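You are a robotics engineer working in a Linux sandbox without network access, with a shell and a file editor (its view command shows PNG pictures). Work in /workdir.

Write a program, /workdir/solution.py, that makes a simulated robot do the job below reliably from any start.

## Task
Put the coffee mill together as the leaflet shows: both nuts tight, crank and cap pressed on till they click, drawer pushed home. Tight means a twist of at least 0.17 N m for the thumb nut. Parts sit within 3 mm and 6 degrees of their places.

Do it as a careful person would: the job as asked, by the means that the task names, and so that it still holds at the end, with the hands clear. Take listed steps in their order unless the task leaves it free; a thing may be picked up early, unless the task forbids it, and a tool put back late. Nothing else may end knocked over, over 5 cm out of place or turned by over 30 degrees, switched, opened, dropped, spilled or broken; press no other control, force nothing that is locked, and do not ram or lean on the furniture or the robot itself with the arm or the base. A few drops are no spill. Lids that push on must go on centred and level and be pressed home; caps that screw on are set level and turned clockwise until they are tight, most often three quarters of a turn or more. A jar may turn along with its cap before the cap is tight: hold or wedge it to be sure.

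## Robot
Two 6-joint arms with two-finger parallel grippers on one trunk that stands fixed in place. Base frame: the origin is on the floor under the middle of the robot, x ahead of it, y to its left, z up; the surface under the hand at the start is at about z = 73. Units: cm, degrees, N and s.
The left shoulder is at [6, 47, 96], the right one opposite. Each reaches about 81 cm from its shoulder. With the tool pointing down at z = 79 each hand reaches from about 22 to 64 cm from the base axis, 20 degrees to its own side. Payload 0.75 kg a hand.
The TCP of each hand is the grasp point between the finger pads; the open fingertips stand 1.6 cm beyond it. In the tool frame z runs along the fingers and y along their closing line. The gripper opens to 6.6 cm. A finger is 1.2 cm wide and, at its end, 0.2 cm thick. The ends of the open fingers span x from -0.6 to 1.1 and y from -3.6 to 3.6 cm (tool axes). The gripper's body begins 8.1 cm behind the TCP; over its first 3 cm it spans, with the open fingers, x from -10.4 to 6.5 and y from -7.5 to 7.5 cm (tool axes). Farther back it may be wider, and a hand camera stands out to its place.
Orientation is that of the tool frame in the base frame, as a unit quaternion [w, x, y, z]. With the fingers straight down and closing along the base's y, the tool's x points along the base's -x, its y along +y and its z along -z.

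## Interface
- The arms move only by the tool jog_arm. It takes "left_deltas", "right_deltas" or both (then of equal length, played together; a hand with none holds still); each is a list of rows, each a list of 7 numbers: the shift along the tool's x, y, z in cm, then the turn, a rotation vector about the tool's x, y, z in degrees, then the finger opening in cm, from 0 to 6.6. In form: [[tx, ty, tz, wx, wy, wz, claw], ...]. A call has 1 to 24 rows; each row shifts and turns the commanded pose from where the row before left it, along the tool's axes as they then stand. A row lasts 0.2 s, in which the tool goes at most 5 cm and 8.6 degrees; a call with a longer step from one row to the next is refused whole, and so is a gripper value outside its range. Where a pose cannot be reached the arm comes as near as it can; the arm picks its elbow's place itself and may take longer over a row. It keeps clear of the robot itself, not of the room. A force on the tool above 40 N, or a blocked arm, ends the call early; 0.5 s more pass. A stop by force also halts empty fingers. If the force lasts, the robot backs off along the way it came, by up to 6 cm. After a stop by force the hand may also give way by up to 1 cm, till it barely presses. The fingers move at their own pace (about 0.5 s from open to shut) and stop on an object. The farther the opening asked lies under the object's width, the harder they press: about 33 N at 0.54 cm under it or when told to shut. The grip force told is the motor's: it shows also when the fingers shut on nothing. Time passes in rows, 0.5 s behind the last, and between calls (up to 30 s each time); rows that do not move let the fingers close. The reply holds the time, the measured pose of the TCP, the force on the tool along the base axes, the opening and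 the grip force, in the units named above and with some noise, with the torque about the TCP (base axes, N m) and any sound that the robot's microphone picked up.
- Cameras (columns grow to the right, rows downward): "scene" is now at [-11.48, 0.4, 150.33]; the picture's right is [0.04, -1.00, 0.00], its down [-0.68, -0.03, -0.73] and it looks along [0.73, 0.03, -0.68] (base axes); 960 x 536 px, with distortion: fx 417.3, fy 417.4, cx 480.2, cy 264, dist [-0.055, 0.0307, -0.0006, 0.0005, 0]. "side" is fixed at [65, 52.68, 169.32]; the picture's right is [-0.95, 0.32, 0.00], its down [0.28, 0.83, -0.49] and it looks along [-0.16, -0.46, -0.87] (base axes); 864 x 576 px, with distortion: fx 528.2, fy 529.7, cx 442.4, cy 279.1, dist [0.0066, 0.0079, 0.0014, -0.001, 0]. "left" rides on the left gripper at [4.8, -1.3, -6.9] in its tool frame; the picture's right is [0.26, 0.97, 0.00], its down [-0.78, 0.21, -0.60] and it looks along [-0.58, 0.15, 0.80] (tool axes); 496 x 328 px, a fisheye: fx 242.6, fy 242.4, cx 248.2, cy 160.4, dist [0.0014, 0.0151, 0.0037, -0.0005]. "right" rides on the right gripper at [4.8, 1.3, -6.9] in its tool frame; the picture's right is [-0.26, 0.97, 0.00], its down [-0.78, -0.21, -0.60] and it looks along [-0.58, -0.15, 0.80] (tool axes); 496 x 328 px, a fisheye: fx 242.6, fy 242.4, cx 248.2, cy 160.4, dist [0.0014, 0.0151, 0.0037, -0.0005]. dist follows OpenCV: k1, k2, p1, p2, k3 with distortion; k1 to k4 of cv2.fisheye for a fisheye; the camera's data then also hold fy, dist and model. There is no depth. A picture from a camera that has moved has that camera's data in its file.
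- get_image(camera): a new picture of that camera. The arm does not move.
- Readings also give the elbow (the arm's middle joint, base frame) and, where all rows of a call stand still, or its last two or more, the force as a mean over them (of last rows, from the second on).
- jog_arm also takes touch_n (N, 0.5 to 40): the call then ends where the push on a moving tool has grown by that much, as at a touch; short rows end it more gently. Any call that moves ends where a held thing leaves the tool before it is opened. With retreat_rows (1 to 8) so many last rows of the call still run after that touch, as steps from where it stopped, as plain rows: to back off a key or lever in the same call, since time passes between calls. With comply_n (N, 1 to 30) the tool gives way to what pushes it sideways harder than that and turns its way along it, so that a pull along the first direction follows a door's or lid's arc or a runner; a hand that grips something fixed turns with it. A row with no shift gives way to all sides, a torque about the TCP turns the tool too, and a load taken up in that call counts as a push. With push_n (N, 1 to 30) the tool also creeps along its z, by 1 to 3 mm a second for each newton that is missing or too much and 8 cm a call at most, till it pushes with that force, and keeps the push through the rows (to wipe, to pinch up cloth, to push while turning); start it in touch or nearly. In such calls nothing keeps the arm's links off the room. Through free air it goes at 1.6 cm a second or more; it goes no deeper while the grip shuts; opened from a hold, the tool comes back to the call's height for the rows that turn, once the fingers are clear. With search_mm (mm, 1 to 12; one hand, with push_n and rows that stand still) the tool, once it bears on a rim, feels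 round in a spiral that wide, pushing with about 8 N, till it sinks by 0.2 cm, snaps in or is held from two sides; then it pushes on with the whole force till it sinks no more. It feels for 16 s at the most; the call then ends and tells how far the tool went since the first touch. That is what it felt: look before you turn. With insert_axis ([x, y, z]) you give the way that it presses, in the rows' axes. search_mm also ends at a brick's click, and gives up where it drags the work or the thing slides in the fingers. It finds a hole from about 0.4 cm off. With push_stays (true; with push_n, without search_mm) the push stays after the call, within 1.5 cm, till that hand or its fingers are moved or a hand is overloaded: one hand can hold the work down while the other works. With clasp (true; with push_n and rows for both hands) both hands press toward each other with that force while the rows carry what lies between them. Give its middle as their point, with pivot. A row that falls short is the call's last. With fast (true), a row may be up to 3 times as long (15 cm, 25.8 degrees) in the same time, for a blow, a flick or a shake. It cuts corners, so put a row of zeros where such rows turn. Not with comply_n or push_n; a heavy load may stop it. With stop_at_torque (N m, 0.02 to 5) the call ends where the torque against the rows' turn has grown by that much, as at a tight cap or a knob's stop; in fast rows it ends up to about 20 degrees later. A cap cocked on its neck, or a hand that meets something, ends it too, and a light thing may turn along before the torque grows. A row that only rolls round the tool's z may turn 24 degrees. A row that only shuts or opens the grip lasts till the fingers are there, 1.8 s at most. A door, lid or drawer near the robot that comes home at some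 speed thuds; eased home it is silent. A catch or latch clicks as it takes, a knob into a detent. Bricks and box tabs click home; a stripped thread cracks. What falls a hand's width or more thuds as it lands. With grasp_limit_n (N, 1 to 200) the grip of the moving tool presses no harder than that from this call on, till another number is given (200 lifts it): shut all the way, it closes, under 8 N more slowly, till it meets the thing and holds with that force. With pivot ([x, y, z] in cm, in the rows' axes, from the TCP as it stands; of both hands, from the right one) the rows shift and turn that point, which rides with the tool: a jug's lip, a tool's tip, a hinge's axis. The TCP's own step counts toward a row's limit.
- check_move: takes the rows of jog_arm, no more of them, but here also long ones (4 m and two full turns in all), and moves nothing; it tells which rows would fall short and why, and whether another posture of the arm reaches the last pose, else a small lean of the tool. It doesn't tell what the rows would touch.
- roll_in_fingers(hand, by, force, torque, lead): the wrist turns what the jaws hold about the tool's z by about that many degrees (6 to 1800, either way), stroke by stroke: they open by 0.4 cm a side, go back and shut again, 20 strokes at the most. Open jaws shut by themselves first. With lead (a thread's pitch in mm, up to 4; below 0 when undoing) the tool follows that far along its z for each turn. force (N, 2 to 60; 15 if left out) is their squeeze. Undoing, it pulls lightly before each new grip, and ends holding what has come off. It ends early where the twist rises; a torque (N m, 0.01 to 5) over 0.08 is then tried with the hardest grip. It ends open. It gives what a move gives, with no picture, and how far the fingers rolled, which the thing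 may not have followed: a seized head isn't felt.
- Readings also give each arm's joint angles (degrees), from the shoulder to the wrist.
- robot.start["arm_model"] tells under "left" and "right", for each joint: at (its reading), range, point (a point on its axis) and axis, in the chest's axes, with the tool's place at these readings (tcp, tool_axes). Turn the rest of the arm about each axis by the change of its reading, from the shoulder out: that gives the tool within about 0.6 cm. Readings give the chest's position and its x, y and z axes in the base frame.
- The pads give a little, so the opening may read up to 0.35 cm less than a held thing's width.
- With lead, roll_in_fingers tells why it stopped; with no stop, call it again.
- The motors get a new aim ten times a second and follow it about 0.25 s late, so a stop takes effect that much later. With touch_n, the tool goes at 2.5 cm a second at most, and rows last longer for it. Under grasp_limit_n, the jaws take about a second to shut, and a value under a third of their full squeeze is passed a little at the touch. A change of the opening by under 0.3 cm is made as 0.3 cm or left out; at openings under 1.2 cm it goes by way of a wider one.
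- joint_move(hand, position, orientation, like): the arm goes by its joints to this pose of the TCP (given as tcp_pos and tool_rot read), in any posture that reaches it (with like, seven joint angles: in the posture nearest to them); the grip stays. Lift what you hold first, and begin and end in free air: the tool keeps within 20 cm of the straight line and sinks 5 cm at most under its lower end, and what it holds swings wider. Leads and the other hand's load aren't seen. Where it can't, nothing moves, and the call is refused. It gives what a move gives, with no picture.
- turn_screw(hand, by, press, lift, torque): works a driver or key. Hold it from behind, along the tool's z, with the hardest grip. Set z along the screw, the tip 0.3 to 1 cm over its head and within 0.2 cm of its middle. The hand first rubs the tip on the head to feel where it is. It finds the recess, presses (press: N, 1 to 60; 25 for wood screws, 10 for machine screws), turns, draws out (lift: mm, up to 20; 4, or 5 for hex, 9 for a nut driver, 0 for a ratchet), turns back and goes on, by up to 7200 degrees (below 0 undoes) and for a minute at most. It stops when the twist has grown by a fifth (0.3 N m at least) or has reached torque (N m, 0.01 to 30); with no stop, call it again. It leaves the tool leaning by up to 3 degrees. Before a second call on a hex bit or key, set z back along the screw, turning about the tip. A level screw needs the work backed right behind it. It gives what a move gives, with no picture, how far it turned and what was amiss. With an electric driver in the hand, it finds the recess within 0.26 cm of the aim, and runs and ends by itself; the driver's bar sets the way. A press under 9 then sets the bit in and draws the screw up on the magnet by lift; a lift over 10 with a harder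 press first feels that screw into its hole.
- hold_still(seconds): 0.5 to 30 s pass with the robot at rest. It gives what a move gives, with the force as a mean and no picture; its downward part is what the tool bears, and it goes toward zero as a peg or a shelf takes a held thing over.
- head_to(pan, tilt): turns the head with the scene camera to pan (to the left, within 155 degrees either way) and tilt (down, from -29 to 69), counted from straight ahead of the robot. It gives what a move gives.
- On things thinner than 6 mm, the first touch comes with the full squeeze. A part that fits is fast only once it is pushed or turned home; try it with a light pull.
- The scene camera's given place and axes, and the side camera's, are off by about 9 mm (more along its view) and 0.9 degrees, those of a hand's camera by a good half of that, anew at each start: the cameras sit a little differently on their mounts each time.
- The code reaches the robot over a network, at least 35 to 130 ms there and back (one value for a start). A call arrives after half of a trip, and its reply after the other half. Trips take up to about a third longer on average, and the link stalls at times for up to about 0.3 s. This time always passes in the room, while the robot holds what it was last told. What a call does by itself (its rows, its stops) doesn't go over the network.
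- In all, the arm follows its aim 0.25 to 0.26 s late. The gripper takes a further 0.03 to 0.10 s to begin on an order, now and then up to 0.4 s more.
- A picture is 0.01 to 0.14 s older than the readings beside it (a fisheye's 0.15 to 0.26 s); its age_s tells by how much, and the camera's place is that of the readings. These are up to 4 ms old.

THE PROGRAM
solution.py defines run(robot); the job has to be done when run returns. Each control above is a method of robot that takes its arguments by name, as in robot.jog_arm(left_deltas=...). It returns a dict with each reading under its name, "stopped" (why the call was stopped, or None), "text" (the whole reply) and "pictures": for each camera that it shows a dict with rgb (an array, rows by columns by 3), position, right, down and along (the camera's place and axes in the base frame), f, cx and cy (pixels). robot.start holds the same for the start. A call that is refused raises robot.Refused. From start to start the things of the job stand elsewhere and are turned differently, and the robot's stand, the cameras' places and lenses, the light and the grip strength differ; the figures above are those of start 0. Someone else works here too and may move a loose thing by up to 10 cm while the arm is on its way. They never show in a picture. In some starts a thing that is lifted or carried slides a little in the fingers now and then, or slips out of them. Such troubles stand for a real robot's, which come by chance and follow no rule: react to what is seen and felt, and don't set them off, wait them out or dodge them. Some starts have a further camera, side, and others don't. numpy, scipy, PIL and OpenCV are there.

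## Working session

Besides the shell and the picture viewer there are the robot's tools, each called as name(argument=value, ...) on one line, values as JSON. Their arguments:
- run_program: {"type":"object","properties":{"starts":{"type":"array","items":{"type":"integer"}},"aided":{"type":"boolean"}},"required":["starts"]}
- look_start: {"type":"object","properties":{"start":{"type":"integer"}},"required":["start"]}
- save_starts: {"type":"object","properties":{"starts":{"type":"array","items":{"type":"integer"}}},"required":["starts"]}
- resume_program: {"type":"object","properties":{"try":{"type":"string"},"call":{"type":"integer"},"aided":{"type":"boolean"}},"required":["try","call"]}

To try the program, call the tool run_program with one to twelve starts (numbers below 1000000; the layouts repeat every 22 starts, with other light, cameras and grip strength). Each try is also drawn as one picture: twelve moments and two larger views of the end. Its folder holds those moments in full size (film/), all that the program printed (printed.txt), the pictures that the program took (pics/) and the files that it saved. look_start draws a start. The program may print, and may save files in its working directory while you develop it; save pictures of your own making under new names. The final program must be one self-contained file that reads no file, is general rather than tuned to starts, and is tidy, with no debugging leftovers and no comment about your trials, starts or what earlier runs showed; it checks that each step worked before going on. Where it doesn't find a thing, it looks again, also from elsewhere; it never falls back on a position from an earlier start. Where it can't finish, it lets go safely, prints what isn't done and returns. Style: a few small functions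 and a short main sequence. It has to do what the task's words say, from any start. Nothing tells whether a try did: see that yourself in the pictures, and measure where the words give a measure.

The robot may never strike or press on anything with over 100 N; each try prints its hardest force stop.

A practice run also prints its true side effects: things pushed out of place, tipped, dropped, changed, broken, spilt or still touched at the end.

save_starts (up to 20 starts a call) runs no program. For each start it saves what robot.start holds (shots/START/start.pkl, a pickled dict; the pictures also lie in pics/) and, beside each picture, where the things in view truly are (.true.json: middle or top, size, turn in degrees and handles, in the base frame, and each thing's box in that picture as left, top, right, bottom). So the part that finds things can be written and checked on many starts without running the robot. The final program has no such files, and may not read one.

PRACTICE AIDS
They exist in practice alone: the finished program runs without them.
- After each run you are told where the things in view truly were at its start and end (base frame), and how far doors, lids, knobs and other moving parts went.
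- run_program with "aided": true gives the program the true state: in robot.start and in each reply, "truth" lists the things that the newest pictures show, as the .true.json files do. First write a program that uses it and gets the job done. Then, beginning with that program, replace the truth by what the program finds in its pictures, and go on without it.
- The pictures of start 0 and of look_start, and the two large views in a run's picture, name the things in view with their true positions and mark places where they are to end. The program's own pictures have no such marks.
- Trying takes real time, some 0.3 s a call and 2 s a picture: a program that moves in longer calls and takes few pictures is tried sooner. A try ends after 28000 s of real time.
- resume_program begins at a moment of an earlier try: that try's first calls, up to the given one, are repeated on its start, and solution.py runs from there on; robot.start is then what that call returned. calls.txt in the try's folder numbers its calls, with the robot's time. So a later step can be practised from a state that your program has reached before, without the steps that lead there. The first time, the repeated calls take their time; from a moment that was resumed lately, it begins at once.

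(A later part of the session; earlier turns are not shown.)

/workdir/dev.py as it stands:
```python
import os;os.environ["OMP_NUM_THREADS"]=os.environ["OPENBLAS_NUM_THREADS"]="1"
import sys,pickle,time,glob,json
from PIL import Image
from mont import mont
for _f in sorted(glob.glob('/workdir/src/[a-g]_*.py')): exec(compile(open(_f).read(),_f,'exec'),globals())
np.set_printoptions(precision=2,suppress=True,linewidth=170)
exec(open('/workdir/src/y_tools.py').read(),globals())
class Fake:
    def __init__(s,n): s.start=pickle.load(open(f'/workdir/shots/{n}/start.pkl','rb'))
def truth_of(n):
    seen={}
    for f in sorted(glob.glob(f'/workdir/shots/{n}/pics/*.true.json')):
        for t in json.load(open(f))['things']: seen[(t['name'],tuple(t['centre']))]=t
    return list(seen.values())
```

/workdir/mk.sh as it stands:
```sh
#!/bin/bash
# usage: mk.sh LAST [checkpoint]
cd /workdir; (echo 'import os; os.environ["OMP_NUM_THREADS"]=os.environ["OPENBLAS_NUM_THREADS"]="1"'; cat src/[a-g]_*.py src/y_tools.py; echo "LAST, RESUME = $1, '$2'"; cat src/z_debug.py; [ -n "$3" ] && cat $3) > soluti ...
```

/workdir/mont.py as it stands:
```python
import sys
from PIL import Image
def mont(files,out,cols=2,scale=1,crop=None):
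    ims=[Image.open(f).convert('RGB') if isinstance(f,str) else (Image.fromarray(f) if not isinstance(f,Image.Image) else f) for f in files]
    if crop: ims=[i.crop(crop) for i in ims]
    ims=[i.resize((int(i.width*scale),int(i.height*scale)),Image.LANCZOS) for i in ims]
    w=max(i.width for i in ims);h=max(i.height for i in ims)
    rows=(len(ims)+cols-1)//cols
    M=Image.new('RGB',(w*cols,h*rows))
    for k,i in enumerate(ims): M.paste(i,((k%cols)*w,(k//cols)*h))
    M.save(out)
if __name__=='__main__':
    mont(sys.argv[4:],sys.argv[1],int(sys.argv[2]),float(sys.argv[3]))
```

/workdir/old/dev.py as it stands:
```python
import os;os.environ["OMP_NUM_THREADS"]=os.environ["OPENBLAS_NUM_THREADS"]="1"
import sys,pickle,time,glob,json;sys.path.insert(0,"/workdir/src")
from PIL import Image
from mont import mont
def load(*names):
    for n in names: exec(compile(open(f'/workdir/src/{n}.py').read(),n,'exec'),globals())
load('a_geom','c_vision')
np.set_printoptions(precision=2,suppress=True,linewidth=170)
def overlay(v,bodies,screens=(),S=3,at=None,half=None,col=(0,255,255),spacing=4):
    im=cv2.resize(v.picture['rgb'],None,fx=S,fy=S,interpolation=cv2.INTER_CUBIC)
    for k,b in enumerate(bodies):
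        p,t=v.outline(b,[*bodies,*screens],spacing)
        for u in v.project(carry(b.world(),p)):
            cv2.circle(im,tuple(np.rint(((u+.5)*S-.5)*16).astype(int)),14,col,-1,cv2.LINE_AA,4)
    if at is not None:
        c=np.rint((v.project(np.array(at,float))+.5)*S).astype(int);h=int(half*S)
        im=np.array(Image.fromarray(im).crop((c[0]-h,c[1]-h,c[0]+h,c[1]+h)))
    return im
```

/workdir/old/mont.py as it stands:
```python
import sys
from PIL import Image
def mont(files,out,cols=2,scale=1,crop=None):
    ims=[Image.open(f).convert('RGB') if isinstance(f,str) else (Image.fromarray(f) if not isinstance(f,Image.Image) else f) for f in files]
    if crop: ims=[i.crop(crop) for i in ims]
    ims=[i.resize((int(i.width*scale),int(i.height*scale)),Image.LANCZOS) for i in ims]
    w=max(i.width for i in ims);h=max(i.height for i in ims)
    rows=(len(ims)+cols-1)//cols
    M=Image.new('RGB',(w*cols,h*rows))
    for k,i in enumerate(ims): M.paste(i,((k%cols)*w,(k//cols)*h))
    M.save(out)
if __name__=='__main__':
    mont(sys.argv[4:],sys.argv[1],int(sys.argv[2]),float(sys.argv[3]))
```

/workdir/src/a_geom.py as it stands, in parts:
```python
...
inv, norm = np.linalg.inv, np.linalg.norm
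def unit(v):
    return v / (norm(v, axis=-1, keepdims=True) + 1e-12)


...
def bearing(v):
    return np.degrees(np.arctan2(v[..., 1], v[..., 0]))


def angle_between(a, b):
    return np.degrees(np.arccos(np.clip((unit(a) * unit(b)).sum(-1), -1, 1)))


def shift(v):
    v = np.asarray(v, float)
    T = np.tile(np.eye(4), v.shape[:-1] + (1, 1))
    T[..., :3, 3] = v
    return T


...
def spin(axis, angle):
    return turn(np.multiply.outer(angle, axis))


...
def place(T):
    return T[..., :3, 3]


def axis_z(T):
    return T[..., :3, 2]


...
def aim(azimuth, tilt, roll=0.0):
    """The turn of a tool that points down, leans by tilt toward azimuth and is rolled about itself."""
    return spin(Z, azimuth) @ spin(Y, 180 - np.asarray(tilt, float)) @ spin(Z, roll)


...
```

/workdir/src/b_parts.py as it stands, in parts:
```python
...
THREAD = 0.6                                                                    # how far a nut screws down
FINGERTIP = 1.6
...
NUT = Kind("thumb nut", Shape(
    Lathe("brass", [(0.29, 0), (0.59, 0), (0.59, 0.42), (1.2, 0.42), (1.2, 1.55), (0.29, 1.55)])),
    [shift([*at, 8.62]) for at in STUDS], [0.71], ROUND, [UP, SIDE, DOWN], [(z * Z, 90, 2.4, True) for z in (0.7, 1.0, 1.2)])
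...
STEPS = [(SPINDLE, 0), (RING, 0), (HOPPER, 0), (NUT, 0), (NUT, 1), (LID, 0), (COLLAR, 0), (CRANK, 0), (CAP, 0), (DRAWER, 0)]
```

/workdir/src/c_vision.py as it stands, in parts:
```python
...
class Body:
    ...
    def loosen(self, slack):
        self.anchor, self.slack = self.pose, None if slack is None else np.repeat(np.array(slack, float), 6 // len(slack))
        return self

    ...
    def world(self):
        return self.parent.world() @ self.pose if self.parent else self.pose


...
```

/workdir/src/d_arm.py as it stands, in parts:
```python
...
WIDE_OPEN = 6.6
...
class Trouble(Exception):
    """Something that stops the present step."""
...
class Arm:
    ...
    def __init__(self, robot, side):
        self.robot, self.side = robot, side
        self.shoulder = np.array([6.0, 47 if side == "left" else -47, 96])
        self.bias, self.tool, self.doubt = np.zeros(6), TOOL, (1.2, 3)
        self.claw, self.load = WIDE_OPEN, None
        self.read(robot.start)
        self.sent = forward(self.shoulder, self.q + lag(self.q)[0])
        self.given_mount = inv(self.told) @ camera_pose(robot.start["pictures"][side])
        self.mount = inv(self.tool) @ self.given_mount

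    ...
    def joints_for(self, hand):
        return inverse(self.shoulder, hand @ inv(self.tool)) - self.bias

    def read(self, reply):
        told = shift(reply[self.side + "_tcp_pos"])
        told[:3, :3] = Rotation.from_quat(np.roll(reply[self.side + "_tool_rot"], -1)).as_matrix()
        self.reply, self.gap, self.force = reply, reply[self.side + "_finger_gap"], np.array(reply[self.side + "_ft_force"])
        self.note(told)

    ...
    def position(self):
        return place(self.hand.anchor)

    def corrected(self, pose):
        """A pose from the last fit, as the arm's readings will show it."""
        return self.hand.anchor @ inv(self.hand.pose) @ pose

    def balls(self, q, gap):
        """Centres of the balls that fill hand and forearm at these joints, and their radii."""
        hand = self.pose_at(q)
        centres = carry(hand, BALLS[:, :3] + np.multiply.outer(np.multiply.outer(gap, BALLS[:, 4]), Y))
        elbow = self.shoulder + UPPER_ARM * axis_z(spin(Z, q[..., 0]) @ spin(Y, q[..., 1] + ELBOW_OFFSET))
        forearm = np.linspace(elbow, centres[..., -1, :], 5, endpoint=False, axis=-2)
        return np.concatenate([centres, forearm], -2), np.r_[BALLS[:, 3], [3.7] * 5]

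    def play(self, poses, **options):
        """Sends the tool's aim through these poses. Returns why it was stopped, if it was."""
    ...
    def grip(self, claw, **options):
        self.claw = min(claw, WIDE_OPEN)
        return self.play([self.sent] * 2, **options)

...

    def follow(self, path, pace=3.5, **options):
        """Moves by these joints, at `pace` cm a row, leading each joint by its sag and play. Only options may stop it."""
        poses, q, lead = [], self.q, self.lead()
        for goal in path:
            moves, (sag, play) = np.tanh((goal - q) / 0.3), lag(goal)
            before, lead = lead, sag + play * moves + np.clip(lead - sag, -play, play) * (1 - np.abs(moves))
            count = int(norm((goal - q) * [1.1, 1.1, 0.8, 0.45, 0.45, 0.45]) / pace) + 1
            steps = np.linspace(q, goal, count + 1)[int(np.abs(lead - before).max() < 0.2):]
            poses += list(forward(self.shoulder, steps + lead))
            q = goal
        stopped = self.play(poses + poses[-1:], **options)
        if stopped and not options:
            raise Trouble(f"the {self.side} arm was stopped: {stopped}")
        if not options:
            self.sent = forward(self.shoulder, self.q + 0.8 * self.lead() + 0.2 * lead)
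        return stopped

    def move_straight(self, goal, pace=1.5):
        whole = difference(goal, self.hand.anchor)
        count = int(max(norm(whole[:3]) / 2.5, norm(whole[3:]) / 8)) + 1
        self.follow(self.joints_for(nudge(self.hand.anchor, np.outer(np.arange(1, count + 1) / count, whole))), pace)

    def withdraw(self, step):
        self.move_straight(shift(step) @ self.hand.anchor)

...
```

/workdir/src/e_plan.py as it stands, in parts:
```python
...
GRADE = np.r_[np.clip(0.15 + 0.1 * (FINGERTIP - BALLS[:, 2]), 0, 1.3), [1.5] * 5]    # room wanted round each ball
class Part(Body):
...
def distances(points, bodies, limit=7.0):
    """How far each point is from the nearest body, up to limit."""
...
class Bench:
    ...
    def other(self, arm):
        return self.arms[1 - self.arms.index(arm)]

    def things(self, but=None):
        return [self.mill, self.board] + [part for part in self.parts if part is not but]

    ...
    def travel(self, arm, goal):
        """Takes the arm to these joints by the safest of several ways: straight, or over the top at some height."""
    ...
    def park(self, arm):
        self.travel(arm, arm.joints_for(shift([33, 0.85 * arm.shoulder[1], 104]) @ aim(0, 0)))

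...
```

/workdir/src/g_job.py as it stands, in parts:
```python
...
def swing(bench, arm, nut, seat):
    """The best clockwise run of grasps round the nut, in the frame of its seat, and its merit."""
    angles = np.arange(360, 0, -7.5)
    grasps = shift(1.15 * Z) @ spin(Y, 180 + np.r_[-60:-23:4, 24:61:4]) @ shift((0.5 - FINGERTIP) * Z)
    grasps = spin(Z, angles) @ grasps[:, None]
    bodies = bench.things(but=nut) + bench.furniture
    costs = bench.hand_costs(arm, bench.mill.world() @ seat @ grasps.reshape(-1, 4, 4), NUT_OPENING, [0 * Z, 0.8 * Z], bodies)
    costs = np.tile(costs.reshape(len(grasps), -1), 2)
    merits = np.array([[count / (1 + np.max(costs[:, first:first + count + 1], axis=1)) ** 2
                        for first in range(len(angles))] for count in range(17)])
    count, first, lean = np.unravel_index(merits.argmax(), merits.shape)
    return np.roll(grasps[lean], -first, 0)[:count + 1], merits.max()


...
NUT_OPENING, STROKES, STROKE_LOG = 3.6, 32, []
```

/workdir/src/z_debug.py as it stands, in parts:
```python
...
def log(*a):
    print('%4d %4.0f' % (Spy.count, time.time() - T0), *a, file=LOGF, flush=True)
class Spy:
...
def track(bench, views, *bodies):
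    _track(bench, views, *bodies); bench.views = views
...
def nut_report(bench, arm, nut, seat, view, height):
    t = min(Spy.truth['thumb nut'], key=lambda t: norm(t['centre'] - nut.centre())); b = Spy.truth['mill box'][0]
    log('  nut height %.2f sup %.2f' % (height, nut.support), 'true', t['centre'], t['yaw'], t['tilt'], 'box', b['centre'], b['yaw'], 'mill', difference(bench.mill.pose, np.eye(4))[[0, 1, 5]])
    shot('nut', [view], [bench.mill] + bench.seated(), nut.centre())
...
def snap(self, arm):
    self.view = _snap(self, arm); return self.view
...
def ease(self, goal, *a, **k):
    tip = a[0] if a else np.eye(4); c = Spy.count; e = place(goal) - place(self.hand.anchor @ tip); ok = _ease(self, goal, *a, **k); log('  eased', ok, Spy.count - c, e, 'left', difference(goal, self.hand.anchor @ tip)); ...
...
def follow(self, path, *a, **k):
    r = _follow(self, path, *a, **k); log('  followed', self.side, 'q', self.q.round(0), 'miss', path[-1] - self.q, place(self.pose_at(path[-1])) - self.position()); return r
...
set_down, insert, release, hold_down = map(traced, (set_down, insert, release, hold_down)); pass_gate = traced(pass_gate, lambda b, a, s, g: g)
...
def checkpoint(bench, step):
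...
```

resume_program(try="023_start2", call=376, aided=true)

```text
start 2: the program ran to its end; ended at 785 s after 156 calls; force stops 0; side effects: none; picture: runs/024_start2/film.png
truly, at the start (base frame, cm): burr spindle middle [66.4, 23.8, 79.5], turned 142.0 degrees; burr ring middle [52.8, 24.7, 75.3], turned 73.0 degrees; bean hopper middle [54.5, -14.5, 77.2], turned 0.0 degrees; hopper lid middle [67.0, -23.7, 75.4], turned 80.0 degrees; setting collar middle [42.4, -12.7, 75.1], turned -35.0 degrees; grounds drawer middle [39.8, 4.0, 76.1], turned -26.0 degrees; thumb nut middle [53.2, -27.4, 75.3], turned -16.0 degrees; thumb nut middle [62.3, -29.7, 75.3], turned -167.0 degrees; mill crank middle [55.3, 38.6, 74.6], turned -14.0 degrees; spindle cap middle [49.6, -9.0, 75.4], turned -130.0 degrees; mill box middle [55.5, 0.5, 79.1], turned -90.0 degrees; coffee mill board middle [54.5, 0.5, 73.7], turned -90.0 degrees
truly, at the end (base frame, cm): burr spindle middle [55.7, 0.2, 87.1], turned 123.0 degrees; burr ring middle [55.7, 0.2, 83.6], turned -37.0 degrees; bean hopper middle [55.7, 0.2, 84.8], turned -45.0 degrees; hopper lid middle [67.0, -23.7, 75.4], turned 80.0 degrees; setting collar middle [42.4, -12.7, 75.1], turned -35.0 degrees; grounds drawer middle [39.7, 4.0, 76.0], turned -25.0 degrees; thumb nut middle [51.3, 4.5, 83.9], turned -68.0 degrees; thumb nut middle [60.2, -4.2, 83.7], turned -162.0 degrees; mill crank middle [55.3, 38.6, 74.6], turned -14.0 degrees; spindle cap middle [49.6, -9.0, 75.4], turned -130.0 degrees; mill box middle [55.7, 0.2, 79.1], turned -90.0 degrees; coffee mill board middle [54.5, 0.5, 73.7], turned -90.0 degrees; coffee mill leaflet middle [81.7, 18.9, 86.3], turned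 -87.0 degrees
^
  File "solution.py", line 1420, in screw_down
    _sd(*a); raise Trouble('enough')
             ^^^^^^^^^^^^^^^^^^^^^^^
<run_path>.Trouble: enough
```

```bash
cd /workdir; grep -v "jog\|followed" runs/024_start2/log.txt | cut -c1-260 | head -50
```

```text
 376  241 swing right 4 0.8711323591180129 tilt 48.03475855899443 [array([ 29.92,  59.04,  48.93,  44.57,  46.34, 110.59]), array([ 33.31,  52.92,  61.15,  40.93,  29.67, 123.21]), array([ 35.32,  51.24,  64.51,  33.23,  22.77, 136.07])]
 378  244 > hold_down 
 386  249   eased False 3 [-0.01 -0.06 -1.52] left [-0.04  0.13 -1.06  0.76  0.24 -0.04]
 393  263   nut height 0.81 sup 0.77 true [60.0, -4.1, 83.9] -169.0 0 box [55.7, 0.4, 79.1] -90.0 mill [ 0.25 -0.24 -0.89]
 394  264   eased True 1 [ 0.12  0.02 -0.46] left [ 0.16 -0.06  0.19  0.42 -0.6   0.06]
 396  268 stroke 0 0.15 3 err [ 0.16 -0.06  0.19] [ 0.2  -0.03  0.22] gap 2.34 M [-0.13, 0.36, 0.14] F [11.7  6.  -4.3] None
 400  278 stroke 1 0.15 3 err [-0.14  0.11 -0.06] [ 0.14 -0.04  0.02] gap 2.34 M [-0.1, 0.24, 0.13] F [10.8  5.2 -4.3] None
 404  285 stroke 2 0.15 3 err [-0.01 -0.01 -0.01] [ 0.13 -0.04  0.  ] gap 2.37 M [-0.16, 0.24, 0.15] F [11.6  7.5 -3.4] None
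 408  293 stroke 3 0.15 3 err [-0.09  0.04 -0.08] [ 0.11 -0.01 -0.05] gap 2.37 M [-0.06, 0.25, 0.1] F [11.2  6.2 -5.2] None
 411  298   nut height 0.76 sup 0.77 true [60.1, -4.1, 83.9] 99.0 0 box [55.7, 0.3, 79.1] -90.0 mill [ 0.29 -0.25 -0.47]
 413  303 stroke 4 0.15 3 err [-0.02  0.09 -0.02] [ 0.13 -0.02 -0.01] gap 2.34 M [-0.01, 0.28, 0.14] F [10.6  5.9 -4.1] None
 417  313 stroke 5 0.15 3 err [-0.05  0.03  0.01] [ 0.11 -0.03  0.05] gap 2.34 M [-0.14, 0.29, 0.13] F [13.6  8.1 -6.1] None
 421  322 stroke 6 0.15 3 err [-0.04  0.08 -0.01] [0.1  0.   0.02] gap 2.37 M [-0.14, 0.2, 0.11] F [ 9.3  4.3 -4. ] None
 425  333 stroke 7 0.15 3 err [ 0.02 -0.05 -0.  ] [ 0.08 -0.04  0.02] gap 2.37 M [-0.12, 0.3, 0.13] F [13.7  8.9 -4.5] None
 428  338   nut height 0.75 sup 0.78 true [60.1, -4.1, 83.8] 10.0 0 box [55.7, 0.3, 79.1] -90.0 mill [ 0.31 -0.27 -0.22]
 430  342 stroke 8 0.15 3 err [-0.06  0.1  -0.11] [ 0.07 -0.01 -0.11] gap 2.34 M [-0.06, 0.27, 0.11] F [11.3  5.4 -3.5] None
 434  352 stroke 9 0.15 3 err [ 0.   0.1 -0. ] [ 0.13  0.02 -0.01] gap 2.34 M [0.09, -0.02, 0.03] F [ 5.   2.9 -5.7] None
 438  361 stroke 10 0.15 3 err [-0.07 -0.03  0.01] [ 0.07 -0.07  0.02] gap 2.37 M [-0.11, 0.27, 0.14] F [15.7  9.9 -6.8] None
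 442  371 stroke 11 0.15 3 err [ 0.06 -0.05  0.02] [0.1  0.02 0.05] gap 2.37 M [-0.09, 0.24, 0.14] F [12.   6.8 -5.3] None
 445  376   nut height 0.72 sup 0.78 true [60.1, -4.1, 83.8] -78.0 0 box [55.7, 0.2, 79.1] -90.0 mill [ 0.31 -0.31 -0.05]
 447  381 stroke 12 0.15 3 err [ 0.03  0.01 -0.01] [ 0.09 -0.04 -0.01] gap 2.34 M [0.02, 0.17, 0.13] F [12.8  6.9 -4.8] None
 451  391 stroke 13 0.15 3 err [-0.   -0.06 -0.03] [ 0.1  -0.04  0.03] gap 2.34 M [0.05, 0.22, 0.12] F [13.   8.8 -7.2] None
 455  401 stroke 14 0.15 3 err [-0.03  0.02  0.  ] [ 0.13 -0.01  0.05] gap 2.37 M [-0.09, 0.27, 0.15] F [13.3  8.2 -5. ] None
 459  410 stroke 15 0.15 3 err [-0.03  0.   -0.05] [0.1  0.   0.04] gap 2.37 M [-0.07, 0.25, 0.09] F [12.   7.3 -6. ] None
 462  415   nut height 0.69 sup 0.77 true [60.1, -4.1, 83.8] -168.0 0 box [55.7, 0.2, 79.1] -90.0 mill [ 0.34 -0.32 -0.04]
 464  420 stroke 16 0.15 3 err [0.   0.14 0.04] [0.15 0.06 0.06] gap 2.34 M [-0.13, 0.28, 0.13] F [10.1  5.7 -4.4] None
 468  429 stroke 17 0.15 3 err [-0.03 -0.04  0.  ] [ 0.08 -0.05 -0.03] gap 2.34 M [-0.06, 0.24, 0.13] F [15.4  9.4 -6.7] None
 472  438 stroke 18 0.15 3 err [-0.    0.06  0.02] [0.13 0.   0.03] gap 2.37 M [-0.13, 0.25, 0.14] F [11.2  6.1 -4.7] None
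 476  449 stroke 19 0.15 3 err [-0.03 -0.02 -0.03] [ 0.08 -0.04  0.02] gap 2.37 M [-0.05, 0.27, 0.16] F [12.7  7.6 -5.1] None
 479  454   nut height 0.68 sup 0.80 true [60.2, -4.1, 83.8] 104.0 0 box [55.7, 0.2, 79.1] -90.0 mill [ 0.34 -0.33  0.15]
 481  458 stroke 20 0.15 3 err [0.08 0.09 0.08] [0.13 0.01 0.01] gap 2.34 M [-0.16, 0.29, 0.1] F [10.8  6.7 -3.8] None
 485  468 stroke 21 0.15 3 err [0.03 0.   0.06] [0.12 0.03 0.08] gap 2.37 M [-0.11, 0.25, 0.12] F [10.9  6.5 -4.8] None
 489  477 stroke 22 0.15 3 err [0.01 0.03 0.04] [0.13 0.03 0.09] gap 2.37 M [-0.05, 0.19, 0.11] F [10.1  4.3 -3.7] None
 493  488 stroke 23 0.15 3 err [ 0.03 -0.06 -0.  ] [ 0.07 -0.02  0.01] gap 2.37 M [-0.08, 0.27, 0.13] F [11.7  6.4 -4.6] None
 496  493   nut height 0.65 sup 0.79 true [60.2, -4.2, 83.7] 16.0 0 box [55.7, 0.2, 79.1] -90.0 mill [ 0.33 -0.35  0.19]
 498  498 stroke 24 0.15 3 err [ 0.03  0.1  -0.06] [ 0.11  0.   -0.06] gap 2.34 M [0.07, 0.26, 0.16] F [ 9.8  4.1 -3.9] None
 502  508 stroke 25 0.15 3 err [-0.01 -0.04 -0.04] [ 0.09 -0.02  0.  ] gap 2.37 M [-0.02, 0.24, 0.15] F [ 9.9  5.4 -4. ] None
 506  517 stroke 26 0.15 3 err [ 0.01 -0.02 -0.01] [ 0.09 -0.02 -0.02] gap 2.37 M [-0.09, 0.27, 0.14] F [12.1  7.4 -4.7] None
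 510  526 stroke 27 0.15 3 err [ 0.   -0.1  -0.07] [ 0.09 -0.04  0.03] gap 2.34 M [-0.07, 0.24, 0.14] F [12.   6.6 -5.5] None
 513  533   nut height 0.62 sup 0.80 true [60.1, -4.2, 83.7] -72.0 0 box [55.7, 0.2, 79.1] -90.0 mill [ 0.32 -0.37  0.02]
 515  540 stroke 28 0.15 3 err [-0.    0.07  0.05] [ 0.12 -0.01  0.11] gap 2.34 M [0.11, 0.27, 0.16] F [12.8  7.7 -6.1] None
 519  550 stroke 29 0.15 3 err [-0.06  0.04  0.06] [0.11 0.02 0.09] gap 2.37 M [-0.07, 0.3, 0.13] F [12.4  8.6 -5.3] None
 523  559 stroke 30 0.15 3 err [-0.   -0.04 -0.09] [ 0.09 -0.   -0.04] gap 2.37 M [-0.1, 0.28, 0.12] F [ 9.4  5.1 -3.2] None
 527  569 stroke 31 0.15 3 err [-0.09  0.01 -0.05] [ 0.08 -0.    0.02] gap 2.34 M [0.06, 0.15, 0.12] F [13.1  8.6 -5.5] None
 530  574   nut height 0.62 sup 0.80 true [60.2, -4.2, 83.7] -162.0 0 box [55.7, 0.2, 79.1] -90.0 mill [ 0.32 -0.37  0.02]
 532  578 Traceback (most recent call last):
  File "solution.py", line 1409, in run
    screw_down(bench, min(bench.seated(), key=lambda p: norm(place(p.pose) - place(seat))), seat)
    ~~~~~~~~~~^^^^^^^^^^^^^^^^^^^^^^^^^^^^^^^^^^^^^^^^^^^^^^^^^^^^^^^^^^^^^^^^^^^^^^^^^^^^^^^^^^^
  File "solution.py", line 1420, in screw_down
```

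```bash
cd /workdir; cat > t_sw.py <<'E'
from dev import *
np.set_printoptions(precision=1,linewidth=250)
for y0 in (0.5,-9.5):
  b=Bench(Fake(2));b.board.pose=shift([55.5,y0,74.5])
  for k,i in STEPS[:5]:
    p=Part(k,k.seats[i]);p.parent=b.mill;p.seated=True;b.parts.append(p)
  for i in (0,1):
    nut=b.parts[3+i];seat=shift(-THREAD*Z)@NUT.seats[i];arm=b.arms[i]
    az=np.arange(-30,100,7.5)*(1 if i else -1)
    print('y0',y0,'stud',i,'\n      ',az)
    for lean in (30,38,44,50,56,62,70):
      for roll in (0,180):
        hands=b.mill.world()@seat@shift(1.15*Z)@aim(az,lean,roll)@shift((0.5-FINGERTIP)*Z)
        q=arm.joints_for(hands);c,r=arm.balls(q,np.full(len(q),3.6))
        tight=((distances(c,b.things(but=nut)+b.furniture,5.5)-r)/GRADE).min(1)
        if roll==0:print(lean,'elb',q[:,2].round(0),'\n   pit',q[:,4].round(0))
        print('   t%d'%roll,tight, q[[0,8,-1],5].round(0))
E
python3 t_sw.py | sed -n '1,200p' | awk 'NR>30 && NR<=60' | cut -c1-170
```

```text
y0 0.5 stud 1 
       [-30.  -22.5 -15.   -7.5   0.    7.5  15.   22.5  30.   37.5  45.   52.5  60.   67.5  75.   82.5  90.   97.5]
30 elb [11. 11. 11. 11. 11. 11. 24. 31. 35. 36. 35. 32. 27. 11. 11. 11. 11. 11.] 
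   pit [88. 84. 81. 77. 74. 72. 63. 58. 55. 53. 54. 56. 61. 71. 73. 76. 80. 83.]
   t0 [-0.2 -0.6 -1.5 -1.4 -1.5 -1.3 -1.4 -1.5 -1.2 -0.8 -0.5 -0.1  0.4  1.1  1.2  1.2  1.2  1.2] [ 76.  12. -67.]
   t180 [-0.5 -1.2 -1.6 -1.4 -1.5 -1.5 -1.5 -1.6 -1.2 -0.7 -0.2  0.4  1.1  1.2  1.2  1.2  1.2  1.2] [-103. -167.  112.]
38 elb [11. 11. 11. 11. 29. 39. 46. 50. 52. 53. 52. 51. 47. 41. 33. 11. 11. 11.] 
   pit [86. 82. 77. 73. 61. 52. 45. 40. 37. 35. 36. 39. 44. 50. 58. 71. 76. 80.]
   t0 [-1.  -1.6 -1.6 -1.3 -1.5 -1.6 -1.6 -1.6 -1.1 -0.7 -0.3  0.3  1.   1.2  1.2  1.2  1.2  1.2] [ 79.  17. -71.]
   t180 [-1.2 -1.5 -1.6 -1.5 -1.6 -1.7 -1.6 -1.5 -1.  -0.6  0.1  0.9  1.2  1.2  1.2  1.2  1.2  1.2] [-100. -162.  109.]
44 elb [11. 11. 11. 26. 40. 49. 54. 58. 61. 62. 61. 59. 56. 51. 43. 31. 11. 11.] 
   pit [85. 80. 75. 64. 53. 44. 36. 30. 26. 24. 25. 29. 35. 42. 50. 60. 73. 78.]
   t0 [-1.4 -1.5 -1.4 -1.5 -1.4 -1.4 -1.5 -1.5 -1.1 -0.6  0.   0.7  1.2  1.2  1.2  1.2  1.2 -0.2] [ 81.  24. -74.]
   t180 [-1.5 -1.5 -1.3 -1.6 -1.6 -1.6 -1.5 -1.6 -1.2 -0.4  0.5  1.2  1.2  1.2  1.2  1.2  1.2 -1.4] [ -98. -155.  106.]
50 elb [11. 11. 11. 36. 48. 56. 61. 65. 67. 68. 68. 66. 62. 57. 50. 40. 19. 11.] 
   pit [84. 79. 72. 58. 48. 39. 30. 23. 16. 13. 15. 20. 28. 36. 45. 55. 68. 77.]
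   t0 [-1.4 -1.5 -1.6 -1.3 -1.6 -1.5 -1.5 -1.6 -1.  -0.4  0.4  1.2  1.2  1.2  1.2  1.2  1.2 -1.1] [ 84.  38. -77.]
   t180 [-1.6 -1.6 -1.6 -1.7 -1.5 -1.7 -1.5 -1.6 -0.9 -0.   0.8  1.2  1.2  1.2  1.2  1.2  1.2 -0. ] [ -96. -138.  102.]
56 elb [11. 11. 19. 42. 53. 61. 66. 70. 73. 73. 73. 71. 68. 62. 55. 45. 29. 11.] 
   pit [84. 77. 69. 55. 45. 36. 27. 18. 10.  3.  8. 16. 25. 33. 42. 52. 64. 76.]
   t0 [-1.5 -1.6 -1.5 -1.7 -1.6 -1.5 -1.5 -1.5 -1.  -0.2  0.7  1.2  1.2  1.2  1.2  1.2  1.2  1.2] [ 86.  77. -80.]
   t180 [-1.6 -1.4 -1.7 -1.7 -1.5 -1.6 -1.6 -1.5 -0.7  0.2  1.1  1.2  1.2  1.2  1.2  1.2  1.2  1.2] [-93. -94.  99.]
62 elb [11. 11. 27. 46. 56. 64. 70. 74. 76. 77. 77. 75. 71. 66. 59. 49. 34. 11.] 
   pit [84. 77. 66. 54. 45. 36. 28. 20. 12.  8. 11. 17. 25. 33. 42. 52. 62. 75.]
   t0 [-1.6 -1.4 -1.7 -1.4 -1.6 -1.5 -1.5 -1.6 -0.7  0.1  1.   1.2  1.2  1.2  1.2  1.2  1.2  1.2] [ 89. 129. -84.]
   t180 [-1.7 -1.5 -1.5 -1.7 -1.6 -1.6 -1.5 -1.3 -0.5  0.5  1.2  1.2  1.2  1.2  1.2  1.2  1.2  1.2] [-90. -45.  95.]
70 elb [11. 11. 31. 48. 59. 67. 73. 77. 80. 81. 80. 78. 75. 69. 62. 52. 37. 11.] 
   pit [84. 76. 66. 56. 47. 40. 33. 27. 23. 21. 22. 25. 31. 37. 45. 53. 62. 74.]
   t0 [-1.7 -1.4 -1.6 -1.4 -1.6 -1.5 -1.7 -1.3 -0.5  0.5  1.2  1.2  1.2  1.2  1.2  1.2  1.2  1.2] [ 92. 156. -89.]
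   t180 [-1.7 -1.8 -2.1 -2.  -1.7 -1.6 -1.6 -1.2 -0.2  0.8  1.   1.   1.2  1.2  1.2  1.2  1.2  1.2] [-87. -23.  90.]
```

```bash
cd /workdir; cat > x6.py <<'E'
def screw_down(bench, nut, seat):
    seat = shift(-THREAD * Z) @ seat
    arm, (grasps, merit) = max(((arm, swing(bench, arm, nut, seat)) for arm in bench.arms), key=lambda option: option[1][1])
    holder = bench.other(arm)
    hands = bench.mill.world() @ seat @ grasps
    log('swing', arm.side, len(grasps), merit, 'tilt', angle_between(axis_z(hands[0]), -Z))
    centres, radii = arm.balls(arm.joints_for(hands[::2]), NUT_OPENING)
    bench.park(arm)
    hold_down(bench, holder, centres.reshape(-1, 3), np.tile(radii, len(centres)))
    arm.grip(NUT_OPENING)
    mid = len(hands) // 2
    bench.travel(arm, arm.joints_for(shift(4 * Z) @ hands[mid]))
    arm.move_straight(shift(1.5 * Z) @ hands[mid])
    def look():
        nut.loosen((0.02, 0.02, 0.15, 0.1, 0.1, 0.1))
        view = bench.snap(arm)
        track(bench, [view])
        height = (place(nut.pose) - place(seat))[2]
        nut_report(bench, arm, nut, seat, view, height)
        return arm.corrected(bench.mill.world() @ shift(height * Z) @ seat) @ grasps, height
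    hands, height = look(); arm.ease(hands[mid], tolerance=0.15); arm.grip(2.8)
    for side, pace, n in [(0.45, 0.8, 1)] * 3 + [(0.65, 0.8, 1)] * 3 + [(0.65, 1.5, 1)] * 3 + [(0.65, 0.8, 4)] * 4:
        hands, height = look()
        f = unit(axis_z(hands[mid]) * [1, 1, 0]); l = np.cross(Z, f); c = Spy.count
        orbit = [a * f + b * l - 0.2 * Z for a, b in ((-0.25, -side), (1.2, -side), (1.2, side), (-0.25, side))]
        arm.follow(arm.joints_for(shift(orbit * n + [0 * Z]) @ hands[mid]), pace)
        log('rolled', side, pace, n, 'calls', Spy.count - c, place(hands[mid]) - arm.position())
    hands, height = look(); log('ROLLED at', Spy.count)
    arm.grip(NUT_OPENING); arm.follow(arm.joints_for(hands[mid::-1]), 5)
    torque = 0.15; misses = 0
    for stroke in range(14):
        hands, height = look()
        if norm(place(hands[0]) - arm.position()) > 0.25: arm.ease(hands[0], tolerance=0.15)
        arm.grip(0); m0 = arm.reply[arm.side + '_torque']
        stopped = arm.follow(arm.joints_for(hands[1:]), 3, stop_at_torque=torque)
        reached = angle_between(hands[:, :3, 1], arm.hand.anchor[:3, 1]).argmin()
        log('stroke', stroke, torque, reached, 'gap', arm.gap, 'M', m0, arm.reply[arm.side + '_torque'], 'F', arm.force, stopped)
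        arm.grip(NUT_OPENING)
        if stopped: torque += 0.05
        arm.follow(arm.joints_for(hands[reached::-1]), 9)
    look()
    raise Trouble('enough')
E
./mk.sh 10 /workdir/runs/023_start2/ck_4.5.pkl x6.py
```

```text
1459 solution.py
```

resume_program(try="023_start2", call=376, aided=true)

```text
start 2: the program ran to its end; ended at 880 s after 148 calls; force stops 0; side effects: mill box is still touched; picture: runs/025_start2/film.png
truly, at the start (base frame, cm): burr spindle middle [66.4, 23.8, 79.5], turned 142.0 degrees; burr ring middle [52.8, 24.7, 75.3], turned 73.0 degrees; bean hopper middle [54.5, -14.5, 77.2], turned 0.0 degrees; hopper lid middle [67.0, -23.7, 75.4], turned 80.0 degrees; setting collar middle [42.4, -12.7, 75.1], turned -35.0 degrees; grounds drawer middle [39.8, 4.0, 76.1], turned -26.0 degrees; thumb nut middle [53.2, -27.4, 75.3], turned -16.0 degrees; thumb nut middle [62.3, -29.7, 75.3], turned -167.0 degrees; mill crank middle [55.3, 38.6, 74.6], turned -14.0 degrees; spindle cap middle [49.6, -9.0, 75.4], turned -130.0 degrees; mill box middle [55.5, 0.5, 79.1], turned -90.0 degrees; coffee mill board middle [54.5, 0.5, 73.7], turned -90.0 degrees
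truly, at the end (base frame, cm): burr spindle middle [55.8, 0.3, 87.1], turned 124.0 degrees; burr ring middle [55.8, 0.3, 83.6], turned -37.0 degrees; bean hopper middle [55.8, 0.3, 84.8], turned -45.0 degrees; hopper lid middle [67.0, -23.7, 75.3], turned 80.0 degrees; setting collar middle [42.4, -12.7, 75.1], turned -35.0 degrees; grounds drawer middle [39.6, 4.0, 76.0], turned -25.0 degrees; thumb nut middle [51.3, 4.6, 83.9], turned -68.0 degrees; thumb nut middle [60.2, -4.1, 83.6], turned 7.0 degrees; mill crank middle [55.3, 38.6, 74.6], turned -14.0 degrees; spindle cap middle [49.6, -9.0, 75.4], turned -130.0 degrees; mill box middle [55.8, 0.2, 79.1], turned -89.0 degrees; coffee mill board middle [54.5, 0.5, 73.7], turned -90.0 degrees; coffee mill leaflet middle [81.7, 18.9, 86.3], turned -87.0 degrees
^^^^^^^^^^^^^^^^^^^^^^^^^^^^^^^^^^^^^^^^^^^^^^^
  File "solution.py", line 1459, in screw_down
    raise Trouble('enough')
<run_path>.Trouble: enough
```

```bash
cd /workdir; grep -v "jog\|followed" runs/025_start2/log.txt | cut -c1-200 | head -70
```

```text
 376    0 swing right 4 0.8711323591180129 tilt 48.03475855899443
 378    2 > hold_down 
 387    8   eased False 4 [-0.05 -0.04 -1.61] left [-0.04  0.23 -1.06  0.86  0.13  0.06]
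 394   23   nut height 0.81 sup 0.75 true [60.0, -4.1, 83.9] -169.0 0 box [55.7, 0.4, 79.1] -90.0 mill [ 0.19 -0.24 -0.93]
 397   26   eased True 3 [ 0.03 -0.02 -0.34] left [ 0.07 -0.05  0.03  0.14 -0.16 -0.25]
 399   27   nut height 0.80 sup 0.76 true [60.0, -4.1, 83.9] -169.0 0 box [55.7, 0.4, 79.1] -90.0 mill [ 0.19 -0.25 -0.86]
 401   34 rolled 0.45 0.8 1 calls 2 [-0.02 -0.02 -0.13]
 402   35   nut height 0.81 sup 0.73 true [60.0, -4.1, 83.9] 175.0 0 box [55.7, 0.4, 79.1] -90.0 mill [ 0.22 -0.27 -0.8 ]
 404   42 rolled 0.45 0.8 1 calls 2 [-0.07  0.   -0.13]
 405   43   nut height 0.82 sup 0.73 true [60.0, -4.1, 83.9] 154.0 0 box [55.7, 0.4, 79.1] -90.0 mill [ 0.22 -0.26 -0.74]
 407   50 rolled 0.45 0.8 1 calls 2 [ 0.02 -0.04 -0.06]
 408   51   nut height 0.81 sup 0.76 true [60.0, -4.1, 83.9] 139.0 0 box [55.7, 0.4, 79.1] -90.0 mill [ 0.22 -0.26 -0.67]
 410   58 rolled 0.65 0.8 1 calls 2 [ 0.03 -0.09 -0.04]
 411   58   nut height 0.81 sup 0.73 true [60.0, -4.1, 83.9] 116.0 0 box [55.7, 0.4, 79.1] -90.0 mill [ 0.2  -0.25 -0.7 ]
 413   66 rolled 0.65 0.8 1 calls 2 [ 0.04 -0.07 -0.07]
 414   66   nut height 0.81 sup 0.76 true [60.0, -4.1, 83.9] 88.0 0 box [55.7, 0.4, 79.1] -90.0 mill [ 0.2  -0.27 -0.72]
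 416   76 rolled 0.65 0.8 1 calls 2 [-0.02 -0.09 -0.03]
 417   77   nut height 0.79 sup 0.74 true [60.0, -4.1, 83.9] 55.0 0 box [55.7, 0.4, 79.1] -90.0 mill [ 0.21 -0.26 -0.7 ]
 418   82 rolled 0.65 1.5 1 calls 1 [-0.07  0.01 -0.04]
 419   83   nut height 0.78 sup 0.73 true [60.0, -4.1, 83.8] 20.0 0 box [55.7, 0.4, 79.1] -90.0 mill [ 0.24 -0.28 -0.66]
 420   89 rolled 0.65 1.5 1 calls 1 [-0.02  0.07 -0.05]
 421   90   nut height 0.76 sup 0.75 true [60.0, -4.1, 83.8] -19.0 0 box [55.7, 0.4, 79.1] -90.0 mill [ 0.22 -0.25 -0.59]
 422   95 rolled 0.65 1.5 1 calls 1 [ 0.    0.02 -0.03]
 423   96   nut height 0.76 sup 0.75 true [60.0, -4.1, 83.8] -59.0 0 box [55.7, 0.4, 79.1] -90.0 mill [ 0.22 -0.26 -0.6 ]
 429  122 rolled 0.65 0.8 4 calls 6 [-0.01 -0.05 -0.01]
 430  123   nut height 0.74 sup 0.74 true [60.0, -4.1, 83.8] -152.0 0 box [55.7, 0.4, 79.1] -90.0 mill [ 0.25 -0.3  -0.69]
 436  153 rolled 0.65 0.8 4 calls 6 [ 0.05 -0.01 -0.01]
 437  154   nut height 0.71 sup 0.74 true [60.0, -4.1, 83.8] 134.0 0 box [55.7, 0.4, 79.1] -90.0 mill [ 0.22 -0.26 -0.61]
 443  184 rolled 0.65 0.8 4 calls 6 [-0.03 -0.01 -0.03]
 444  185   nut height 0.70 sup 0.74 true [60.0, -4.1, 83.8] 44.0 0 box [55.7, 0.4, 79.1] -90.0 mill [ 0.22 -0.25 -0.62]
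 450  213 rolled 0.65 0.8 4 calls 6 [-0.01 -0.01 -0.03]
 451  214   nut height 0.67 sup 0.74 true [60.0, -4.1, 83.7] -39.0 0 box [55.7, 0.4, 79.1] -90.0 mill [ 0.23 -0.25 -0.63]
 451  214 ROLLED at 451
 454  218   nut height 0.66 sup 0.78 true [60.0, -4.1, 83.7] -39.0 0 box [55.7, 0.4, 79.1] -90.0 mill [ 0.27 -0.21 -0.32]
 456  225 stroke 0 0.15 3 gap 2.34 M [0.14, -0.12, -0.14] [-0.07, 0.28, 0.14] F [10.6  7.  -6.6] None
 459  230   nut height 0.65 sup 0.77 true [60.1, -4.1, 83.7] -62.0 0 box [55.7, 0.3, 79.1] -90.0 mill [ 0.3  -0.18 -0.19]
 461  235 stroke 1 0.15 3 gap 2.37 M [-0.18, 0.16, 0.21] [-0.05, 0.15, 0.17] F [ 7.8  4.7 -4. ] None
 464  239   nut height 0.64 sup 0.78 true [60.1, -4.1, 83.7] -84.0 0 box [55.7, 0.3, 79.1] -90.0 mill [ 0.32 -0.21 -0.18]
 466  245 stroke 2 0.15 3 gap 2.37 M [-0.07, -0.25, -0.16] [-0.05, 0.31, 0.1] F [10.9  6.  -4.8] None
 469  249   nut height 0.64 sup 0.79 true [60.1, -4.1, 83.7] -106.0 0 box [55.7, 0.3, 79.1] -90.0 mill [ 0.34 -0.23 -0.04]
 471  256 stroke 3 0.15 3 gap 2.34 M [-0.09, -0.12, -0.04] [0.04, 0.28, 0.12] F [14.   9.5 -6.6] None
 474  260   nut height 0.65 sup 0.80 true [60.2, -4.1, 83.7] -128.0 0 box [55.7, 0.3, 79.1] -90.0 mill [ 0.37 -0.26  0.23]
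 476  266 stroke 4 0.15 3 gap 2.34 M [-0.01, -0.17, -0.17] [-0.06, 0.26, 0.16] F [10.5  4.9 -3.3] None
 479  271   nut height 0.65 sup 0.80 true [60.2, -4.1, 83.7] -152.0 0 box [55.7, 0.3, 79.1] -89.0 mill [ 0.38 -0.26  0.28]
 481  277 stroke 5 0.15 3 gap 2.37 M [0.19, -0.16, -0.11] [-0.08, 0.26, 0.11] F [13.1  7.5 -4.8] None
 484  282   nut height 0.63 sup 0.80 true [60.2, -4.1, 83.7] -176.0 0 box [55.8, 0.3, 79.1] -89.0 mill [ 0.39 -0.27  0.54]
 486  289 stroke 6 0.15 3 gap 2.37 M [-0.08, -0.23, -0.16] [-0.07, 0.26, 0.13] F [ 8.6  3.8 -3.7] None
 489  294   nut height 0.63 sup 0.78 true [60.3, -4.1, 83.7] 162.0 0 box [55.8, 0.3, 79.1] -89.0 mill [ 0.4  -0.28  0.7 ]
 491  302 stroke 7 0.15 3 gap 2.34 M [-0.18, -0.15, -0.14] [-0.04, 0.22, 0.12] F [13.6  9.2 -6.4] None
 494  307   nut height 0.62 sup 0.79 true [60.2, -4.1, 83.7] 141.0 0 box [55.8, 0.3, 79.1] -89.0 mill [ 0.42 -0.3   0.59]
 496  315 stroke 8 0.15 3 gap 2.34 M [0.19, -0.06, -0.15] [-0.04, 0.31, 0.12] F [14.6  9.1 -7.5] None
 499  321   nut height 0.61 sup 0.79 true [60.2, -4.1, 83.7] 118.0 0 box [55.8, 0.3, 79.1] -89.0 mill [ 0.42 -0.31  0.54]
 501  329 stroke 9 0.15 3 gap 2.37 M [0.2, -0.11, -0.16] [0.03, 0.27, 0.11] F [13.5  7.5 -6.1] None
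 504  336   nut height 0.61 sup 0.81 true [60.2, -4.1, 83.7] 95.0 0 box [55.8, 0.3, 79.1] -89.0 mill [ 0.4  -0.31  0.52]
 506  343 stroke 10 0.15 3 gap 2.37 M [0.15, -0.13, -0.12] [0.02, 0.15, 0.12] F [10.9  6.3 -6.3] None
 509  348   nut height 0.59 sup 0.79 true [60.3, -4.1, 83.7] 73.0 0 box [55.8, 0.2, 79.1] -89.0 mill [ 0.43 -0.32  0.63]
 511  357 stroke 11 0.15 3 gap 2.34 M [0.17, -0.17, -0.18] [-0.11, 0.31, 0.15] F [11.8  7.5 -5.8] None
 514  363   nut height 0.59 sup 0.77 true [60.2, -4.1, 83.7] 52.0 0 box [55.8, 0.2, 79.1] -89.0 mill [ 0.44 -0.32  0.58]
 516  369 stroke 12 0.15 3 gap 2.34 M [-0.2, 0.13, 0.24] [-0.13, 0.26, 0.15] F [10.9  6.5 -3.7] None
 519  374   nut height 0.60 sup 0.82 true [60.2, -4.1, 83.7] 29.0 0 box [55.8, 0.2, 79.1] -89.0 mill [ 0.43 -0.31  0.62]
 521  379 stroke 13 0.15 3 gap 2.37 M [-0.19, 0.0, -0.03] [0.12, 0.03, 0.04] F [11.8  7.7 -6.7] None
 524  385   nut height 0.59 sup 0.79 true [60.2, -4.1, 83.6] 7.0 0 box [55.8, 0.2, 79.1] -89.0 mill [ 0.43 -0.32  0.56]
 524  385 Traceback (most recent call last):
  File "solution.py", line 1409, in run
    screw_down(bench, min(bench.seated(), key=lambda p: norm(place(p.pose) - place(seat))), seat)
    ~~~~~~~~~~^^^^^^^^^^^^^^^^^^^^^^^^^^^^^^^^^^^^^^^^^^^^^^^^^^^^^^^^^^^^^^^^^^^^^^^^^^^^^^^^^^^
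  File "solution.py", line 1459, in screw_down
    raise Trouble('enough')
<run_path>.Trouble: enough
```

```bash
cd /workdir; python3 - <<'E'
p='src/d_arm.py';s=open(p).read()
s=s.replace('''        self.claw, self.load = WIDE_OPEN, None
''','''        self.claw, self.load = WIDE_OPEN, None
''')
s=s.replace('''    def follow(self, path, pace=3.5, **options):
        """Moves by these joints, at `pace` cm a row, leading each joint by its sag and play. Only options may stop it."""
        poses, q, lead = [], self.q, self.lead()
''','''    def follow(self, path, pace=3.5, claw=None, **options):
        """Sets the claw, then moves by these joints at `pace` cm a row, leading each by its sag and play.

        Only options may stop it.
        """
        poses, q, lead = [], self.q, self.lead()
        if claw is not None:
            self.claw, poses = claw, [self.sent]
''')
open(p,'w').write(s)
p='src/g_job.py';s=open(p).read()
s=s.replace('''    angles = np.arange(360, 0, -7.5)
    grasps = shift(1.15 * Z) @ spin(Y, 180 + np.r_[-60:-23:4, 24:61:4])''','''    angles = np.arange(360, 0, -8)
    grasps = shift(1.15 * Z) @ spin(Y, 180 + np.r_[-60:-23:2, 24:61:2])''')
s=s.replace("count / (1 + np.max(costs[:, first:first + count + 1], axis=1)) ** 2","count / (1 + (np.max(costs[:, first:first + count + 1], axis=1) / 2) ** 3)")
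s=s[:s.index('def screw_down')]+'''def screw_down(bench, nut, seat):
    """Turns the nut stroke by stroke until it is tight, while the other hand holds the box."""
    seat = shift(-THREAD * Z) @ seat
    arm, (grasps, merit) = max(((arm, swing(bench, arm, nut, seat)) for arm in bench.arms), key=lambda option: option[1][1])
    holder = bench.other(arm)
    hands = bench.mill.world() @ seat @ grasps
    log('swing', arm.side, len(grasps), merit, 'tilt', angle_between(axis_z(hands[0]), -Z), [arm.joints_for(hands[k]) for k in (0, len(hands) // 2, -1)])
    centres, radii = arm.balls(arm.joints_for(hands[::2]), NUT_OPENING)
    bench.park(arm)
    hold_down(bench, holder, centres.reshape(-1, 3), np.tile(radii, len(centres)))
    arm.grip(NUT_OPENING)
    bench.travel(arm, arm.joints_for(shift(4 * Z) @ hands[0]))
    arm.move_straight(shift(1.5 * Z) @ hands[0])
    torque, misses = 0.15, 0
    for stroke in range(90):
        if stroke % 6 == 0 or stopped or torque > 0.16:
            nut.loosen((0.02, 0.02, 0.15, 0.1, 0.1, 0.1))
            view = bench.snap(arm)
            track(bench, [view])
            height = (place(nut.pose) - place(seat))[2]
            hands = arm.corrected(bench.mill.world() @ shift(height * Z) @ seat) @ grasps
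            nut_report(bench, arm, nut, seat, view, height)
        if norm(place(hands[0]) - arm.position()) > 0.25:
            arm.ease(hands[0], tolerance=0.15)
        e0 = place(hands[0]) - arm.position()
        stopped = arm.follow(arm.joints_for(hands[1:]), 20, claw=0, stop_at_torque=torque)
        reached = angle_between(hands[:, :3, 1], arm.hand.anchor[:3, 1]).argmin()
        log('stroke', stroke, torque, reached, 'err', e0, place(hands[reached]) - arm.position(), 'gap', arm.gap, 'M', arm.reply[arm.side + '_torque'], 'F', arm.force, stopped)
        arm.follow(arm.joints_for(hands[reached::-1]), 20, claw=NUT_OPENING)
        if stopped:
            torque += 0.04
        elif torque > 0.16 and height < 0.3:
            misses += 1
        if misses > 3 or torque > 0.6:
            break
    nut_report(bench, arm, nut, seat, bench.snap(arm), height)
    for hand in (arm, holder):
        hand.withdraw(4 * Z)


NUT_OPENING = 3.4
'''
open(p,'w').write(s)
E
cat > t_sw.py <<'E'
from dev import *
for y0 in (0.5,-4.5,-9.5):
  b=Bench(Fake(2));b.board.pose=shift([55.5,y0,74.5])
  for k,i in STEPS[:5]:
    p=Part(k,k.seats[i]);p.parent=b.mill;p.seated=True;b.parts.append(p)
  for i in (0,1):
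    nut=b.parts[3+i];seat=shift(-THREAD*Z)@NUT.seats[i]
    for arm in b.arms:
      t=time.time();g,m=swing(b,arm,nut,seat);h=b.mill.world()@seat@g
      if m>0:print(y0,i,arm.side,len(g),round(m,1),'tilt %.0f'%angle_between(axis_z(h[0]),-Z),'^' if h[0][2,0]>0 else 'v',bearing(axis_z(h[[0,-1]])),arm.joints_for(h[0]).round(),arm.joints_for(h[-1]).round(),'%.1fs'%(time.time()-t))
E
python3 t_sw.py
```

```text
0.5 0 left 17 14.9 tilt 38 v [  24. -104.] [-55.  58.  44.  39.  73. -89.] [-32.  54.  52. -40.  66.  86.] 0.1s
0.5 0 right 5 3.4 tilt 50 ^ [36.  4.] [  53.   49.   69.  -46.   18. -124.] [  60.   63.   42.  -51.   55. -100.] 0.1s
0.5 1 right 5 3.2 tilt 52 ^ [84. 52.] [27. 64. 42. 54. 55. 98.] [ 34.  50.  70.  55.  17. 116.] 0.0s
-4.5 0 left 14 11.8 tilt 42 v [  8. -96.] [-57.  60.  43.  42.  64. -80.] [-36.  57.  49. -43.  59.  78.] 0.1s
-4.5 0 right 7 5.0 tilt 44 ^ [ 36. -12.] [  49.   43.   78.  -30.   18. -141.] [ 59.  62.  40. -45.  68. -95.] 0.1s
-4.5 1 right 6 4.1 tilt 60 v [88. 48.] [ 21.  61.  51.  67.  60. -99.] [  31.   44.   84.  116.   17. -126.] 0.1s
-9.5 0 left 11 8.5 tilt 46 v [ -8. -88.] [-59.  62.  41.  44.  54. -70.] [-40.  60.  44. -44.  51.  69.] 0.1s
-9.5 0 right 8 6.4 tilt 40 v [ 32. -24.] [ 46.  38.  84. -26.  21.  35.] [ 55.  58.  46. -41.  73.  91.] 0.1s
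-9.5 1 right 7 5.4 tilt 60 ^ [92. 44.] [15. 60. 53. 66. 68. 75.] [ 26.  41.  94. 130.  20.  39.] 0.1s
```

```bash
cd /workdir; cat > x6.py <<'E'
_sd=screw_down
def screw_down(*a):
    _sd(*a); checkpoint(a[0], 5); raise Trouble('enough')
E
./mk.sh 10 /workdir/runs/023_start2/ck_4.5.pkl x6.py
```

```text
1422 solution.py
```

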